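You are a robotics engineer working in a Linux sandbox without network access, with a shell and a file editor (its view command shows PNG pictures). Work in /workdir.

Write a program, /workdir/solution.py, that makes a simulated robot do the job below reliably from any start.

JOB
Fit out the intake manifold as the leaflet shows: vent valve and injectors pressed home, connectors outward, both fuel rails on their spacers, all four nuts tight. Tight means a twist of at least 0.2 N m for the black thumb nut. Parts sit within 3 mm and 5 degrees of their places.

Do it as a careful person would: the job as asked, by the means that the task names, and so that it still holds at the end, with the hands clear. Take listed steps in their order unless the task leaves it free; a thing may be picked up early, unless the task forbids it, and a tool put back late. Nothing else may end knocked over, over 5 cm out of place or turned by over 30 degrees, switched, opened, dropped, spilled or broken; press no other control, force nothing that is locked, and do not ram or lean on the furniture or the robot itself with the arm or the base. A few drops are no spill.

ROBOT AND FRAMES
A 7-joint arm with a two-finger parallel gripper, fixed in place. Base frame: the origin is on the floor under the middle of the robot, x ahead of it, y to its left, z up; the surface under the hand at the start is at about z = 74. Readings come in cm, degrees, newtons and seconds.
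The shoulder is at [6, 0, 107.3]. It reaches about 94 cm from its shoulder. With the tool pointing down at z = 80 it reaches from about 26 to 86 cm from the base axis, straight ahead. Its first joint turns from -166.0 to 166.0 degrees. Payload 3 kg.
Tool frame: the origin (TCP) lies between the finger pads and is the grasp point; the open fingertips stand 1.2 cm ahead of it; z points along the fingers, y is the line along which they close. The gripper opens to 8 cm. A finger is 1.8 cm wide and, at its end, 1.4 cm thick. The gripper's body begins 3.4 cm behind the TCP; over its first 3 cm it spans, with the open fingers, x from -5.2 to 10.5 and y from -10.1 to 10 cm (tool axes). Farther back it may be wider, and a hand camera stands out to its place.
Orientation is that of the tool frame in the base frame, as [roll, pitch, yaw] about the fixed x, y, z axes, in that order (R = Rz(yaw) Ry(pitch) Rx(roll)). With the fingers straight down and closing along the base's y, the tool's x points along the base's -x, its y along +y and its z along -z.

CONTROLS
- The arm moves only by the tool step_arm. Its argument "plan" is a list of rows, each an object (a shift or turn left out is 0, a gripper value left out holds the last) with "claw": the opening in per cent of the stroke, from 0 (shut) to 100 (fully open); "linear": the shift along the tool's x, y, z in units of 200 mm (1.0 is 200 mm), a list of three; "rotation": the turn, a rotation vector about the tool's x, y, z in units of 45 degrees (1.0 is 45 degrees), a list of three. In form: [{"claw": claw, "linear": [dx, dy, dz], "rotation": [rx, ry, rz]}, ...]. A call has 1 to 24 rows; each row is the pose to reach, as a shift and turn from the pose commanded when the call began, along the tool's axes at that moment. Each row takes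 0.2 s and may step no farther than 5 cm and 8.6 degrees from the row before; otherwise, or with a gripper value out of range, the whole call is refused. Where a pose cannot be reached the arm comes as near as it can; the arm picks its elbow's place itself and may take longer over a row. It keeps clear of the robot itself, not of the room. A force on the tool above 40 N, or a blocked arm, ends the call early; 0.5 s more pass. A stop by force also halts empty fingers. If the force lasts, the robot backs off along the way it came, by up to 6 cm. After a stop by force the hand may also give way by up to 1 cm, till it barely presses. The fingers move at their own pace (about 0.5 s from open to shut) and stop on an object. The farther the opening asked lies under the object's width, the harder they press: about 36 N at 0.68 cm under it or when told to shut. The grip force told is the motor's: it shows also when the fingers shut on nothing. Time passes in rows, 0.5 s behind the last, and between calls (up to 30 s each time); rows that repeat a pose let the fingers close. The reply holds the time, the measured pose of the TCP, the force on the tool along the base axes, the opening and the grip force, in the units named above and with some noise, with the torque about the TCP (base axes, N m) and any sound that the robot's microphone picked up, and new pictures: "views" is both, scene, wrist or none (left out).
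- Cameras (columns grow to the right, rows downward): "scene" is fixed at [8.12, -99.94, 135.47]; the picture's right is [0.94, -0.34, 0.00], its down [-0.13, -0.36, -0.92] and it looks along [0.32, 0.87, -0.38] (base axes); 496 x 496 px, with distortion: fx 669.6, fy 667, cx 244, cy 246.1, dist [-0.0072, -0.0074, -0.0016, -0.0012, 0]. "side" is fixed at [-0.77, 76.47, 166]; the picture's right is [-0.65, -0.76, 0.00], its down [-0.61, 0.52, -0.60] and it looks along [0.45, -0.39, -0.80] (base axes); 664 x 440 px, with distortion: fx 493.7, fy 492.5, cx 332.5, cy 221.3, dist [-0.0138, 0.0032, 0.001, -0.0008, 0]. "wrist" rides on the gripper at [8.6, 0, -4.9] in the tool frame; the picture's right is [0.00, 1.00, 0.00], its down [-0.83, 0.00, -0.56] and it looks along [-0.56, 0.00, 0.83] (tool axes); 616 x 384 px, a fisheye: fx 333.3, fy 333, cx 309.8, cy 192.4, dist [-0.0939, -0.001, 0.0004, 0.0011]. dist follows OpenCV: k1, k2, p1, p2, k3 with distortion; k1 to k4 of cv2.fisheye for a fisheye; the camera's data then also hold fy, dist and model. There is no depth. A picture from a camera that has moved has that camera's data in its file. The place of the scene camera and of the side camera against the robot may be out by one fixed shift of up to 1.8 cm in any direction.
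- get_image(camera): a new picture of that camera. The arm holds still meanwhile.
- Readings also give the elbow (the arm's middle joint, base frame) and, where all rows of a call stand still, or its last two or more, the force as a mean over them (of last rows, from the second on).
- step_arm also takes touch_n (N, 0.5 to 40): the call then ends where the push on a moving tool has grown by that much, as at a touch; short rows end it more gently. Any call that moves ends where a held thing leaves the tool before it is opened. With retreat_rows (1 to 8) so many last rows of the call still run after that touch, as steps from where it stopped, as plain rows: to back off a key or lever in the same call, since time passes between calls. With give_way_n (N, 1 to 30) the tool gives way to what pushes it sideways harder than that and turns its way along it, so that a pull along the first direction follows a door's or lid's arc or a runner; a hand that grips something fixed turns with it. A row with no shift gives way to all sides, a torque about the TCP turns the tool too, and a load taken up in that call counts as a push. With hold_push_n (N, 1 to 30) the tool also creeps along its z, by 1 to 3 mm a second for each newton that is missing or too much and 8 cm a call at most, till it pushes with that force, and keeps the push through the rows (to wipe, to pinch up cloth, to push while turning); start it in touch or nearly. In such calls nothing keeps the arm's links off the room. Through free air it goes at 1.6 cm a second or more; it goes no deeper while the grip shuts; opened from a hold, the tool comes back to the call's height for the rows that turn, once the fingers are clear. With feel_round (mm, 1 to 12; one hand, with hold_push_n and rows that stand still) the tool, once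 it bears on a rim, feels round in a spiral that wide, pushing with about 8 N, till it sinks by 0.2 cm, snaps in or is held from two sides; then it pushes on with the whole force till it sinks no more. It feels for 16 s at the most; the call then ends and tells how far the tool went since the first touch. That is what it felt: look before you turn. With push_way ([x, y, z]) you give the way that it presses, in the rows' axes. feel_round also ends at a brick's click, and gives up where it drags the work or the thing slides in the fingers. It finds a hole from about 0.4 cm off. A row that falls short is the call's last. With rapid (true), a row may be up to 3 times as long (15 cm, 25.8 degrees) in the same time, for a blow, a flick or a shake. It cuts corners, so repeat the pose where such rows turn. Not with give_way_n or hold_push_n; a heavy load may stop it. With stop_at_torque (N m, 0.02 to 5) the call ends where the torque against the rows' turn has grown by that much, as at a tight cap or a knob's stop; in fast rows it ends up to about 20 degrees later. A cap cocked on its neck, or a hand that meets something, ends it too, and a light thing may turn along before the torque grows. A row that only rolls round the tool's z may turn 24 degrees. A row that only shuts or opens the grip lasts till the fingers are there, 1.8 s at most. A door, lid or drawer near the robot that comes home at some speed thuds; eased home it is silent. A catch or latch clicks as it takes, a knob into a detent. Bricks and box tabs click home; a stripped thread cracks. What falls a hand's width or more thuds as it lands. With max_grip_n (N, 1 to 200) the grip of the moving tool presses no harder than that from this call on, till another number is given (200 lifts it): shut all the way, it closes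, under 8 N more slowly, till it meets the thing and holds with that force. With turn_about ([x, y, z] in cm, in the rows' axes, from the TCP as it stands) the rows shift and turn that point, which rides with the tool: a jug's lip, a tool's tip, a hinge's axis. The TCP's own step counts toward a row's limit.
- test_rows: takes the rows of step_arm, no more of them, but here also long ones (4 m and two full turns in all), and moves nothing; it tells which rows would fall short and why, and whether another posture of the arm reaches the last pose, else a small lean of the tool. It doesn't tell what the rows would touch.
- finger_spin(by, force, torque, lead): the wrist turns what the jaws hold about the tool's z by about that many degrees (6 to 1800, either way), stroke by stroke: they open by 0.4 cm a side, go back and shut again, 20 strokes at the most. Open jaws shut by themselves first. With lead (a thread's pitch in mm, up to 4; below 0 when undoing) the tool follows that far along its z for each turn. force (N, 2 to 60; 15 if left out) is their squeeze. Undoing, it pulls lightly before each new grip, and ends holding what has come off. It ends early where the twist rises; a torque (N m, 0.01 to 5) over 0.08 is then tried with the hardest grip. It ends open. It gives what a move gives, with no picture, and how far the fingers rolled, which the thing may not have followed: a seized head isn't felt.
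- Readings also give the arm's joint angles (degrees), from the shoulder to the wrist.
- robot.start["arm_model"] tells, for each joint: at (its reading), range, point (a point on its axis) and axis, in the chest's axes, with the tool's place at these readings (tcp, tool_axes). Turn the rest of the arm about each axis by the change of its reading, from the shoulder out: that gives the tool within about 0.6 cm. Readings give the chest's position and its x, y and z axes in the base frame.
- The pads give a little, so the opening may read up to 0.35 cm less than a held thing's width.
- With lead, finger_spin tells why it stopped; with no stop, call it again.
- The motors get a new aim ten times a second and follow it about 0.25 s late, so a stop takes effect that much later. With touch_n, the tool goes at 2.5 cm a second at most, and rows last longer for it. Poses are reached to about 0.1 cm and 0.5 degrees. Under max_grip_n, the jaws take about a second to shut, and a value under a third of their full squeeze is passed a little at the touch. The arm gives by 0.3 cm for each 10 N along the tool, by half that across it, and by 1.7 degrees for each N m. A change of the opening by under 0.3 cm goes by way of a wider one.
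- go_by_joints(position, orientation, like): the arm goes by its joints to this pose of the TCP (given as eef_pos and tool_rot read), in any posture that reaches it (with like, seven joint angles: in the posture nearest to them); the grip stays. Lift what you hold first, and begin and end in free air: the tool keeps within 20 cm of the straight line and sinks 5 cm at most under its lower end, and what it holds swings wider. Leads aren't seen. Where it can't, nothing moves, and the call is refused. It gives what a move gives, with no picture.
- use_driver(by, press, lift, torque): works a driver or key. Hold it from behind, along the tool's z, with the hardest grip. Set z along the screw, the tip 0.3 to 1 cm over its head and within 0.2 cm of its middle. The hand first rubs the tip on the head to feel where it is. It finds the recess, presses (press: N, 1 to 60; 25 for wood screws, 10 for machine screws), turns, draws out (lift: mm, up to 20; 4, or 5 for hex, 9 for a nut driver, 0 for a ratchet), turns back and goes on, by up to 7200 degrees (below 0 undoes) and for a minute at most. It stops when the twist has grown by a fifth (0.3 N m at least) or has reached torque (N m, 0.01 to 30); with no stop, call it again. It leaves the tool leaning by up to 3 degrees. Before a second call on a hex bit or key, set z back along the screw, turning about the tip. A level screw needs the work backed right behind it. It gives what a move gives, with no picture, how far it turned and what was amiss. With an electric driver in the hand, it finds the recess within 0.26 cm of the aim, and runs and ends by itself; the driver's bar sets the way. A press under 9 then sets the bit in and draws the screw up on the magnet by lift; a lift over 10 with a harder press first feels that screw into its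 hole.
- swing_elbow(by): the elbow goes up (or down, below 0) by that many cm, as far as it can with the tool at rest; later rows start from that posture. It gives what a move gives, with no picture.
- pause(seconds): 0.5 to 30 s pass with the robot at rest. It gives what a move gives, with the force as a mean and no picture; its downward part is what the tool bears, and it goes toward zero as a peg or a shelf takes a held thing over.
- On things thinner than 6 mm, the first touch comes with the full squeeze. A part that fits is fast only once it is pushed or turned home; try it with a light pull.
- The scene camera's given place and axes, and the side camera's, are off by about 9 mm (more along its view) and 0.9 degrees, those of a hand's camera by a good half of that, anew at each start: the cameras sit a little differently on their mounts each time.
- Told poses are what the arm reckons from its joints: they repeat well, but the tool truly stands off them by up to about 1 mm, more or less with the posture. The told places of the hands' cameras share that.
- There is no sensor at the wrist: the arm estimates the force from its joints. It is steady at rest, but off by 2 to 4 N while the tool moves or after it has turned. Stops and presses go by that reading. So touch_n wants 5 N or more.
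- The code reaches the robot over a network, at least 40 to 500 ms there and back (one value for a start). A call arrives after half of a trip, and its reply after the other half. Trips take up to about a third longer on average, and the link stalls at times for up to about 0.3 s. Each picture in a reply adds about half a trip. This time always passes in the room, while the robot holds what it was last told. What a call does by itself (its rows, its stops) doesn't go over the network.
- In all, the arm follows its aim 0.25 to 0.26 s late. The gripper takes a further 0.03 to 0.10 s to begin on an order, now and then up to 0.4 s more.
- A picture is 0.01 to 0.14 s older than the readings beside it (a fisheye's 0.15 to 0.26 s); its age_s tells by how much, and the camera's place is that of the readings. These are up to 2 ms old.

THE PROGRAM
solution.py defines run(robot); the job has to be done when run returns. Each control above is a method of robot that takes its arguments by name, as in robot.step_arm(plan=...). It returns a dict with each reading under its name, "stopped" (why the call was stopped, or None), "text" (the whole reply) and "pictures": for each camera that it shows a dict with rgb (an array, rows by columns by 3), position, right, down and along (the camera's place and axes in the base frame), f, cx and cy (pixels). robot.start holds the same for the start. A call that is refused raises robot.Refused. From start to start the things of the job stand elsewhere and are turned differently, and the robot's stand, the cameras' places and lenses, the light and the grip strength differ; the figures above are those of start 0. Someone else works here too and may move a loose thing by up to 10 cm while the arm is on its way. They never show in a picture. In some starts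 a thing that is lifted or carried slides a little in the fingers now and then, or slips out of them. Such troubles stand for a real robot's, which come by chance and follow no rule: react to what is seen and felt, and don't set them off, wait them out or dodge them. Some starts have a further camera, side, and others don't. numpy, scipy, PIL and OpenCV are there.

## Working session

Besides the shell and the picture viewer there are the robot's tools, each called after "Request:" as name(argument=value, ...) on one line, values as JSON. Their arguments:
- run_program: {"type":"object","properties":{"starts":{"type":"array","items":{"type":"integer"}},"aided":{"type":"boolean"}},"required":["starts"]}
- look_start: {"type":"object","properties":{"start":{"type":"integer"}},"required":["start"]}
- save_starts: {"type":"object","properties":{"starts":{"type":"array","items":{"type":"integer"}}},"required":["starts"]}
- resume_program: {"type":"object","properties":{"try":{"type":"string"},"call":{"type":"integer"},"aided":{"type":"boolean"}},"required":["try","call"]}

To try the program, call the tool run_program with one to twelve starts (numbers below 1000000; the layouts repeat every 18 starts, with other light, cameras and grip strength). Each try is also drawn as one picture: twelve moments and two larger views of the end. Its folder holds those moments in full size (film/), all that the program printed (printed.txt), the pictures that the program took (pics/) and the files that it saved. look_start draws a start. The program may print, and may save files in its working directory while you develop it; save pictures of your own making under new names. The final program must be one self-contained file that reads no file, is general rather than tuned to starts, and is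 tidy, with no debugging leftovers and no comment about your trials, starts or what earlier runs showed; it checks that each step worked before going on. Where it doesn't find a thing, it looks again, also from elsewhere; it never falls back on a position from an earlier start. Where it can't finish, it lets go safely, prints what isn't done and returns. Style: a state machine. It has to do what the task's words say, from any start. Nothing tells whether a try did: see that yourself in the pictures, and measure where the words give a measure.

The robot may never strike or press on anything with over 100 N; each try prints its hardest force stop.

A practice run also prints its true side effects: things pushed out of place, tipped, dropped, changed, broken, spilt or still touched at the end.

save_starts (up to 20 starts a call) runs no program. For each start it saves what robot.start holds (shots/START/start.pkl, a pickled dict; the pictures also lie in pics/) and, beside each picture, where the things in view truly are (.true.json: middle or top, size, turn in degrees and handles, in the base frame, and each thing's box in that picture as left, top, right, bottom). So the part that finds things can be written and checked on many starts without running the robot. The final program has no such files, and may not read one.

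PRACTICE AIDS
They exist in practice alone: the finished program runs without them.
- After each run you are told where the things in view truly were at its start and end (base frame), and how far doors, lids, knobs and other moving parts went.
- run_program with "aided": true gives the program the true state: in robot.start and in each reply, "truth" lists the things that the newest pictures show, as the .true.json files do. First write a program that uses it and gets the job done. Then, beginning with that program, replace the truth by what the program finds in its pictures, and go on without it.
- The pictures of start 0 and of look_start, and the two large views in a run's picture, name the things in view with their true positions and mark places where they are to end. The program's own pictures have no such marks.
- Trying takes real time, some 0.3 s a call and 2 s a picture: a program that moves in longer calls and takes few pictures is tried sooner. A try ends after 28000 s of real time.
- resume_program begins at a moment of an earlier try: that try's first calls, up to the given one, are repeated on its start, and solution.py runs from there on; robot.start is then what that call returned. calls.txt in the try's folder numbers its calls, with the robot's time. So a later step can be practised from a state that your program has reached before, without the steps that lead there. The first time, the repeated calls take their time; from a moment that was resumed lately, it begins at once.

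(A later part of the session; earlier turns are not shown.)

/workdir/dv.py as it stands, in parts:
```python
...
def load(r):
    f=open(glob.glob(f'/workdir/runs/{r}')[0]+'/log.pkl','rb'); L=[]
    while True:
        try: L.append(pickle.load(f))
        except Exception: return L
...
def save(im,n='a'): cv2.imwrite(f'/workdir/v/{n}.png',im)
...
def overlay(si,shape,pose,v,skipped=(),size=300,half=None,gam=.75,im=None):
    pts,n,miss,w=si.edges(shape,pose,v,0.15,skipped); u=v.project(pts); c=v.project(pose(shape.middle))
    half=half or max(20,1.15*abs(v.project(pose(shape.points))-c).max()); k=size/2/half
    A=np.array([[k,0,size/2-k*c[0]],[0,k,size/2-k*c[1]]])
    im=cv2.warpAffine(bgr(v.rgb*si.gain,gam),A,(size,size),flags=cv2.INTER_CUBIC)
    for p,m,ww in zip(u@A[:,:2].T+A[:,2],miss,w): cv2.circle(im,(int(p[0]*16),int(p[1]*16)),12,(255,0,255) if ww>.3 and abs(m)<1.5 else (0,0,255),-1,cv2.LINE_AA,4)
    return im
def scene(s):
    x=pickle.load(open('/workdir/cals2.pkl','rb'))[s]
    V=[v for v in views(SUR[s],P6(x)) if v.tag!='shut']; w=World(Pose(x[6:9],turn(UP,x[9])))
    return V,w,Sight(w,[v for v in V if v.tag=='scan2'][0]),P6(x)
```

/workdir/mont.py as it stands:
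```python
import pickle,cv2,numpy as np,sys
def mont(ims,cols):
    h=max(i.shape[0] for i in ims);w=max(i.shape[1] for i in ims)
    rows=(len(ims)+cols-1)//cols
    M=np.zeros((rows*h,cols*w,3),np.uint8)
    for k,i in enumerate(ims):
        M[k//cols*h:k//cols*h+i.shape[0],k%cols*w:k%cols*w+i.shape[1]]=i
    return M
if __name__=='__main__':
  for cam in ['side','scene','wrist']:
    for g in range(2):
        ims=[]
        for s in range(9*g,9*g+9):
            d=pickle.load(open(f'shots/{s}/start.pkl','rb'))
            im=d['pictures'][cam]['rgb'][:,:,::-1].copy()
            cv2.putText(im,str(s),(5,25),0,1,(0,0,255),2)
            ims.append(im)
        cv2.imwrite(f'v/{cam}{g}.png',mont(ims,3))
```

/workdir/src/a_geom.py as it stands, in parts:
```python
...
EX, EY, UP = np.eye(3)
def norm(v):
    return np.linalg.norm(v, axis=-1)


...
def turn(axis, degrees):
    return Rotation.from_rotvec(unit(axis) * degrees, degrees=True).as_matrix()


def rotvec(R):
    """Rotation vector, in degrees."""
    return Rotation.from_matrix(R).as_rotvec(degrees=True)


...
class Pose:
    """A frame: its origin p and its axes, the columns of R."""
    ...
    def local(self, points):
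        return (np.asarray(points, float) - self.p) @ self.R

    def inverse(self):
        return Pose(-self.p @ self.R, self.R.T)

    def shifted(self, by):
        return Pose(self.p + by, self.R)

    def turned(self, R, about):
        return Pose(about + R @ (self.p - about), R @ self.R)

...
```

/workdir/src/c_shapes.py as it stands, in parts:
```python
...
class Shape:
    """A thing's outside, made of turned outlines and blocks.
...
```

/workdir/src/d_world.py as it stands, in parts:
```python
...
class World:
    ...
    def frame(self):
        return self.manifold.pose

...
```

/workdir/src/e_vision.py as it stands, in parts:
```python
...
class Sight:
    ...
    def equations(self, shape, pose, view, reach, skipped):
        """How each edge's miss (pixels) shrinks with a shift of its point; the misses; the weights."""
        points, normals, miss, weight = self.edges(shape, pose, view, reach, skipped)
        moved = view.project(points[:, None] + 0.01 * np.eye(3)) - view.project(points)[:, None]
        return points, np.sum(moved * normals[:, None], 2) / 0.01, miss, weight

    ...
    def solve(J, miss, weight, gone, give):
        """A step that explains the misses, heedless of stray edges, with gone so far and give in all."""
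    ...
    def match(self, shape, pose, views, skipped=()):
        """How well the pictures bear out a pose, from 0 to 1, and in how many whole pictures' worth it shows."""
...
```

View /workdir/v/a.png

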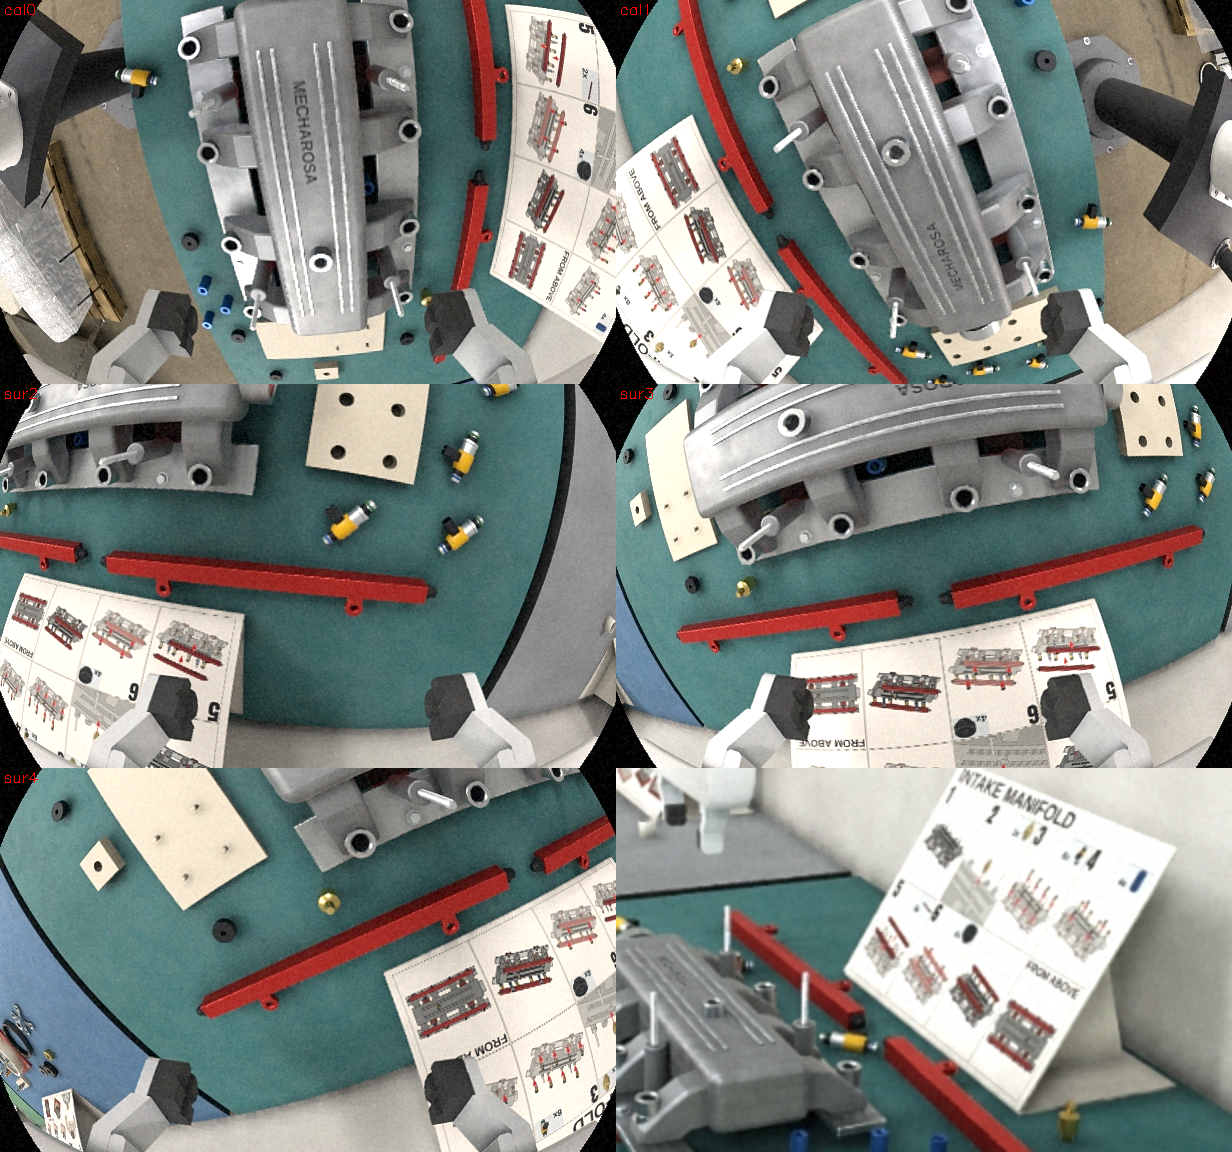

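```bash
cd /workdir && cat > g13.py <<'E'
from dv import *
def fitbox(si,w,V,pose,dims,mat,give,free):
    dims=np.array(dims,float)
    for reach in (2,1.2,.8,.5,.3,.2,.15):
        sh=Shape('x',blocks=[((0,0,dims[2]/2),dims/2,mat)],grain=0.7)
        P,pull,miss,wt=(np.concatenate(c) for c in zip(*[si.equations(sh,pose,v,reach,()) for v in V]))
        L=pose.local(P); g=pull@pose.R
        J=np.c_[pull@w.frame.R,np.radians(np.cross(P-pose.p,pull))@w.frame.R,g*L/dims]
        st=si.solve(J,miss,wt,np.zeros(9),np.r_[give,free])
        pose=pose.turned(turn(w.frame.R@st[3:6],norm(st[3:6])),pose.p).shifted(w.frame.R@st[:3]); dims+=st[6:]
    return pose,dims,sh
ims=[]
for s,v0 in ((0,27),(2,27),(11,27),(14,27)):
    V,w,si,m=scene(s)
    p,d,sh=fitbox(si,w,V,w.frame@Pose([0,v0,0.2],turn(EX,-35)),(42,.2,29.7),PAPER,(3,3,.3,10,.01,10),(3,.001,3))
    L=w.frame.inverse()@p; print(s,'leaf',L.p,rotvec(L.R),d,si.match(sh,p,V))
    if s in(0,2): ims+=[overlay(si,sh,p,v,size=400,half=200) for v in V if v.tag in('scan2','cal0','cal2')]
    for n,c,d in (('rack',(-31.5,-1.7,0),(11.1,21.6,2)),('board',(30.6,-1.7,0),(11.1,21.6,.8)),('block',(41.2,-1.7,0),(4.6,4.6,1.8))):
        p,d,sh=fitbox(si,w,V,w.frame@Pose(c),d,WOOD,(3,3,.001,.01,.01,10),(3,3,3))
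        L=w.frame.inverse()@p; print(s,n,L.p,rotvec(L.R),d,si.match(sh,p,V))
save(mont(ims,3))
E
python3 g13.py
```

```text
0 leaf [ 0.02 27.43  0.06] [-28.62  -0.01   0.04] [42.24  0.2  26.11] (np.float64(0.8227877029455096), np.float64(5.084034613445378))
0 rack [-31.92  -1.98   0.  ] [-0.   -0.   -0.09] [10.31 21.7   1.85] (np.float64(0.8290949338833428), np.float64(8.94074174074074))
0 board [30.56 -1.99  0.  ] [ 0.    0.   -0.03] [10.85 21.55  0.71] (np.float64(0.8891016491983779), np.float64(8.304564492063491))
0 block [41.23 -1.96  0.  ] [-0.    0.   -0.12] [3.95 4.45 1.68] (np.float64(0.6995091268460332), np.float64(8.200001))
2 leaf [ 0.01 27.48 -0.02] [-28.44   0.     0.  ] [42.11  0.2  29.76] (np.float64(0.8514707286196314), np.float64(4.738917256157635))
2 rack [-31.51  -2.01   0.  ] [-0.   -0.   -0.03] [11.03 21.62  1.92] (np.float64(0.8304318687861965), np.float64(8.101551116550116))
2 board [30.61 -1.99  0.  ] [-0.    0.    0.22] [10.69 21.54  0.69] (np.float64(0.9153967536098979), np.float64(8.473215285714286))
2 block [41.63 -1.99  0.  ] [-0.    0.    0.46] [3.   4.41 1.72] (np.float64(0.7513990556804035), np.float64(9.666667666666667))
11 leaf [ 0.   27.38  0.22] [-29.28   0.02  -0.04] [42.11  0.2  27.79] (np.float64(0.8466648601648561), np.float64(5.201647357272492))
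11 rack [-32.02  -1.96   0.  ] [-0.   -0.    0.01] [10.15 21.73  1.85] (np.float64(0.8256299108216426), np.float64(8.755556555555556))
11 board [30.54 -1.98  0.  ] [-0.    0.    0.05] [10.87 21.56  0.75] (np.float64(0.8855393093934939), np.float64(8.672620047619047))
11 block [41.01 -1.97  0.  ] [-0.    0.   -0.14] [4.36 4.38 1.74] (np.float64(0.6414157503104165), np.float64(8.327273727272727))
14 leaf [-0.03 27.43  0.06] [-28.95  -0.01   0.03] [42.14  0.2  29.99] (np.float64(0.8832023847509846), np.float64(5.60357242857143))
14 rack [-31.89  -1.98   0.  ] [ 0.   -0.   -0.05] [10.25 21.66  1.97] (np.float64(0.8127768255960166), np.float64(6.954354054353055))
14 board [30.61 -1.97  0.  ] [-0.   0.   0.1] [10.75 21.6   0.69] (np.float64(0.9342679406394229), np.float64(9.680327876513315))
14 block [40.93 -2.03 -0.  ] [-0.    0.   -0.16] [4.32 4.3  1.82] (np.float64(0.8295777032554575), np.float64(11.000001000000001))
```

View /workdir/v/a.png

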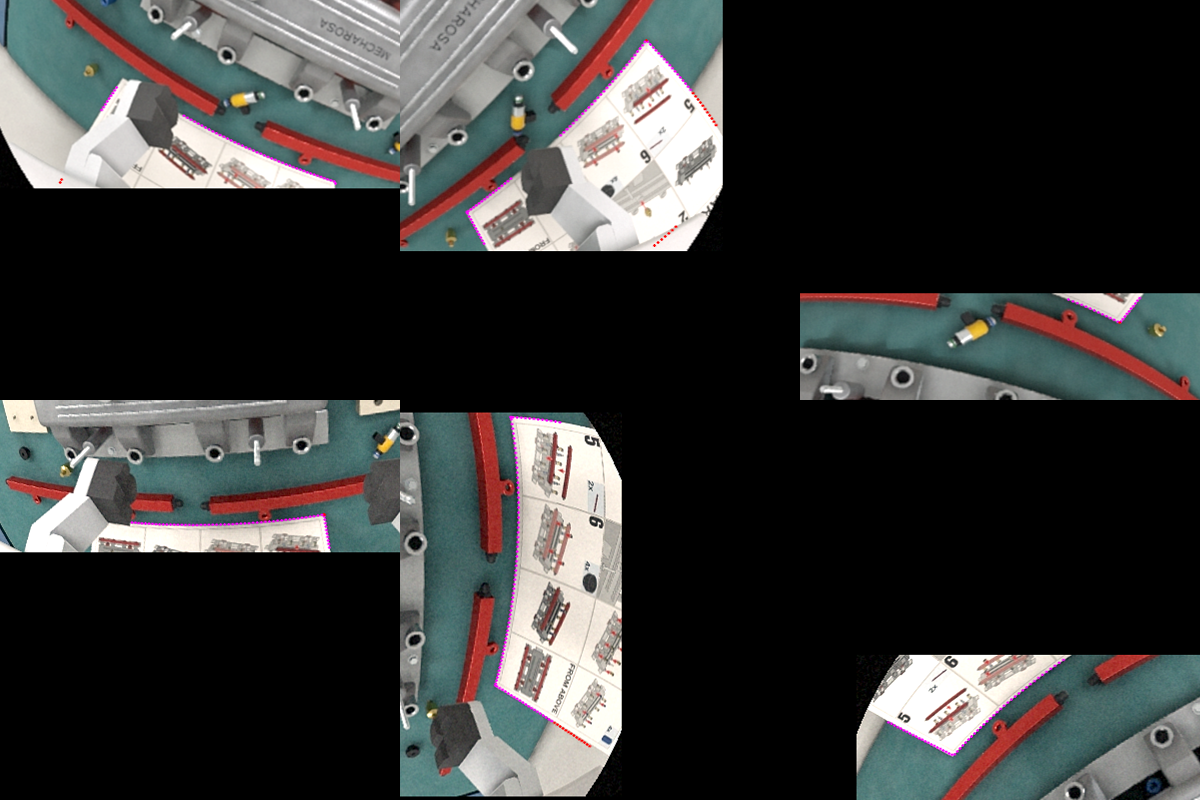

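```bash
cd /workdir && cat g5.py g8.py && python3 - <<'E'
import pickle
from dv import *
L=load('011_start0')
print(L[0].keys()); print(L[0]['arm_model']['range'])
for o in L[-3:]: print({k:v for k,v in o.items() if k not in('pictures','truth','args')})
E
```

```text
from dv import *
exec(open('ex/find.py').read(),S.__dict__); S.LOG=open('/dev/null','w')
def ring(v,X,ro=1.2,win=1.4):
    res=0.07; rgb,pts=S.overhead(v,X,win+1.3,res); g=rgb.mean(2)
    u=np.arange(-17,18)*res; r=np.hypot(u[:,None],u[None]); T=((r>0.62)*1.).astype(np.float32); M=((r<0.5)|((r>0.85)&(r<1.12))).astype(np.float32)
    c=cv2.matchTemplate(g,T,cv2.TM_CCOEFF_NORMED,mask=M); c[~np.isfinite(c)]=0
    j,i=np.unravel_index(c.argmax(),c.shape); sc=c[j,i]; C=pts[j+17,i+17].copy(); d=circle(48)
    for it in range(3):
        rr=ro+np.arange(-16,17)*0.02
        I=cv2.GaussianBlur(v.sample(v.project(C+d[:,None]*rr[None,:,None])).mean(2),(9,1),2)
        D=-(I[:,2:]-I[:,:-2]); k=D[:,1:-1].argmax(1)+1; n=np.arange(48)
        y0,y1,y2=D[n,k-1],D[n,k],D[n,k+1]; ok=(y1>=y0)&(y1>=y2)&(y1>3)
        e=rr[1:-1][k]+0.02*np.clip(0.5*(y0-y2)/(y0-2*y1+y2-1e-9),-1,1)-ro
        w=ok*np.minimum(y1,12)/12; A=np.c_[d[:,:2],np.ones(48)]; x=np.zeros(3)
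        for s in (0.15,0.08,0.04,0.03,0.03):
            ww=w/(1+((e-A@x)/s)**2); x=np.linalg.solve(A.T@(A*ww[:,None])+np.diag([1e-3,1e-3,3]),A.T@(ww*e))
        C[:2]+=x[:2]
    return C,sc,ww.sum()/48,x[2]
def P6(x): return Pose(x[:3],Rotation.from_rotvec(x[3:6],degrees=True).as_matrix())
def geom(g): return np.array([[u*g[0],v*g[1],6.5] for v in(-1,1) for u in(-1.5,-.5,.5,1.5)]+[[g[2],0,g[3]]])
g=np.array([11.176,10.2,6,10.5]); D={}
for s,r in SUR.items():
    V=[v for v in views(r) if v.tag not in('shut',)]; M=S.find_manifold([v for v in V if v.tag=='scan2'][0])
    x=np.r_[np.zeros(6),M.p,heading(M.R[:,0])]
    for rep in range(3):
        P=Pose(x[6:9],turn(UP,x[9]))(geom(g)); obs=[]
        for v in V:
            v.remount(P6(x)); o=[]
            for k,X in enumerate(P):
                u=v.project(X)
                if not(15<u[0]<600 and 15<u[1]<300) or unit(v.pose.p-X)[2]<0.6: continue
                C,sc,q,dr=ring(v,X,win=2 if rep==0 else .5)
                if sc>0.8 and q>0.4: o.append((k,v.project(C)))
            if o: obs.append((v,[a for a,b in o],np.array([b for a,b in o])))
        def res(x,obs=obs,g=g,e=np.zeros(3)):
            P=Pose(x[6:9],turn(UP,x[9]))(geom(g)); m=P6(x); out=[]
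            for v,k,u in obs: v.remount(m); out.append((v.project(P[k])-v.centre)*(1+e[2])+v.centre+e[:2]-u)
            return np.concatenate(out).ravel()
        r=least_squares(res,x,loss='soft_l1',f_scale=0.4); x=r.x
    for v in V: v.rgb=None; v.o=None
    D[s]=(x,res)
    print(s,len(r.fun)//2,x,np.sqrt(np.mean(r.fun**2)).round(2),np.median(abs(r.fun)).round(2))
def outer(p):
    out=[]
    for s,(x,res) in D.items():
        r=least_squares(lambda y:res(y,g=p[:4],e=np.r_[0,0,p[4]]),x,loss='soft_l1',f_scale=0.4); out.append(r.fun); X[s]=r.x
    return np.concatenate(out)
X={}
#r=least_squares(outer,np.r_[g,0.001],diff_step=1e-3,loss='soft_l1',f_scale=0.4,max_nfev=5); print(r.x.tolist())
pickle.dump({s:d[0] for s,d in D.items()},open('cals.pkl','wb'))
from dv import *
import time
out={}
for s in SUR:
    V,M=survey(s); V=[v for v in V if v.tag!='shut']; x=pickle.load(open('cals.pkl','rb'))[s]
    t=time.time(); w=World(M.shifted(0.3*UP)); si=Sight(w,[v for v in V if v.tag=='scan2'][0])
    m=si.calibrate(V,P6(x)); a=np.r_[m.p,rotvec(m.R),w.frame.p,heading(w.frame.R[:,0])]; out[s]=a
    e=[si.edges(MANIFOLD,w.frame,v,.1,[w.manifold]) for v in V]; mi=np.concatenate([i[2] for i in e]); ww=np.concatenate([i[3] for i in e])
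    m=si.calibrate([v for v in V if v.tag[:3]!='sur'],m); b=np.r_[m.p,rotvec(m.R),w.frame.p,heading(w.frame.R[:,0])]
    print(s,a,(a-x)[[0,1,2,6,7]],(b-a)[[0,1,2,6,7,8]],len(mi),np.median(abs(mi[ww>.3])).round(2),round(time.time()-t,1))
pickle.dump(out,open('cals2.pkl','wb'))
dict_keys(['stopped', 'text', 'time_s', 'eef_pos', 'tool_rot', 'wrist_force', 'torque', 'finger_gap', 'grip_force', 'joint angles', 'elbow', 'chest position', 'chest axes', 'truth', 'pictures', 'arm_model', 'tag', 'n'])
[[-164.0, 164.0], [-99.0, 99.0], [-164.0, 164.0], [6.0, 174.0], [-164.0, 164.0], [-33.0, 179.0], [-209.0, 119.0]]
{'stopped': None, 'text': "time_s: 152.2\neef_pos: [35.66, 28.38, 85.71]\ntool_rot: [-179.7, 0.0, -179.9]\nwrist_force: [-0.1, -0.7, -0.2]\ntorque: [0.14, -0.15, -0.17]\nfinger_gap: 0.0\ngrip_force: 0.0\njoint angles: [12.5, 3.0, 30.4, 154.3, -4.3, 23.3, 46.8]\nelbow: [13.59, 6.01, 138.51]\njoints allow a turn about the tool's z of: [70.0, -300.0]\nchest position: [0.01, 0.0, 107.32]\nchest axes: [[1.0, 0.0, 0.0], [0.0, 1.0, 0.0], [0.0, 0.0, 1.0]]\nstops so far: 7, the hardest at 40 N", 'time_s': 152.2, 'eef_pos': [35.66, 28.38, 85.71], 'tool_rot': [-179.7, 0.0, -179.9], 'wrist_force': [-0.1, -0.7, -0.2], 'torque': [0.14, -0.15, -0.17], 'finger_gap': 0.0, 'grip_force': 0.0, 'joint angles': [12.5, 3.0, 30.4, 154.3, -4.3, 23.3, 46.8], 'elbow': [13.59, 6.01, 138.51], "joints allow a turn about the tool's z of": [70.0, -300.0], 'chest position': [0.01, 0.0, 107.32], 'chest axes': [[1.0, 0.0, 0.0], [0.0, 1.0, 0.0], [0.0, 0.0, 1.0]], 'stops so far': '7, the hardest at 40 N', 'tag': '', 'n': 64, 'call': 'step_arm'}
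{'stopped': None, 'text': "time_s: 155.6\neef_pos: [35.72, 28.35, 78.97]\ntool_rot: [-179.7, 0.0, -179.9]\nwrist_force: [-0.8, -0.7, 0.0]\ntorque: [0.03, -0.08, 0.22]\nfinger_gap: 0.0\ngrip_force: 0.1\njoint angles: [19.7, 16.7, 18.9, 151.8, -24.2, 13.7, 61.4]\nelbow: [20.71, 8.09, 135.29]\njoints allow a turn about the tool's z of: [120.0, -300.0]\nchest position: [0.01, 0.0, 107.32]\nchest axes: [[1.0, 0.0, 0.0], [0.0, 1.0, 0.0], [0.0, 0.0, 1.0]]\nstops so far: 7, the hardest at 40 N", 'time_s': 155.6, 'eef_pos': [35.72, 28.35, 78.97], 'tool_rot': [-179.7, 0.0, -179.9], 'wrist_force': [-0.8, -0.7, 0.0], 'torque': [0.03, -0.08, 0.22], 'finger_gap': 0.0, 'grip_force': 0.1, 'joint angles': [19.7, 16.7, 18.9, 151.8, -24.2, 13.7, 61.4], 'elbow': [20.71, 8.09, 135.29], "joints allow a turn about the tool's z of": [120.0, -300.0], 'chest position': [0.01, 0.0, 107.32], 'chest axes': [[1.0, 0.0, 0.0], [0.0, 1.0, 0.0], [0.0, 0.0, 1.0]], 'stops so far': '7, the hardest at 40 N', 'tag': '', 'n': 65, 'call': 'step_arm'}
{'stopped': None, 'text': "time_s: 157.0\neef_pos: [35.68, 28.3, 88.95]\ntool_rot: [-179.8, 0.0, -179.9]\nwrist_force: [-0.7, 1.0, 0.0]\ntorque: [-0.16, -0.06, 0.0]\nfinger_gap: 0.0\ngrip_force: 0.1\njoint angles: [11.8, -3.7, 32.6, 154.3, 3.8, 29.0, 40.8]\nelbow: [9.9, 5.31, 139.31]\njoints allow a turn about the tool's z of: [80.0, -250.0]\nchest position: [0.01, 0.0, 107.32]\nchest axes: [[1.0, 0.0, 0.0], [0.0, 1.0, 0.0], [0.0, 0.0, 1.0]]\nstops so far: 7, the hardest at 40 N", 'time_s': 157.0, 'eef_pos': [35.68, 28.3, 88.95], 'tool_rot': [-179.8, 0.0, -179.9], 'wrist_force': [-0.7, 1.0, 0.0], 'torque': [-0.16, -0.06, 0.0], 'finger_gap': 0.0, 'grip_force': 0.1, 'joint angles': [11.8, -3.7, 32.6, 154.3, 3.8, 29.0, 40.8], 'elbow': [9.9, 5.31, 139.31], "joints allow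 a turn about the tool's z of": [80.0, -250.0], 'chest position': [0.01, 0.0, 107.32], 'chest axes': [[1.0, 0.0, 0.0], [0.0, 1.0, 0.0], [0.0, 0.0, 1.0]], 'stops so far': '7, the hardest at 40 N', 'tag': '', 'n': 66, 'call': 'step_arm'}
```

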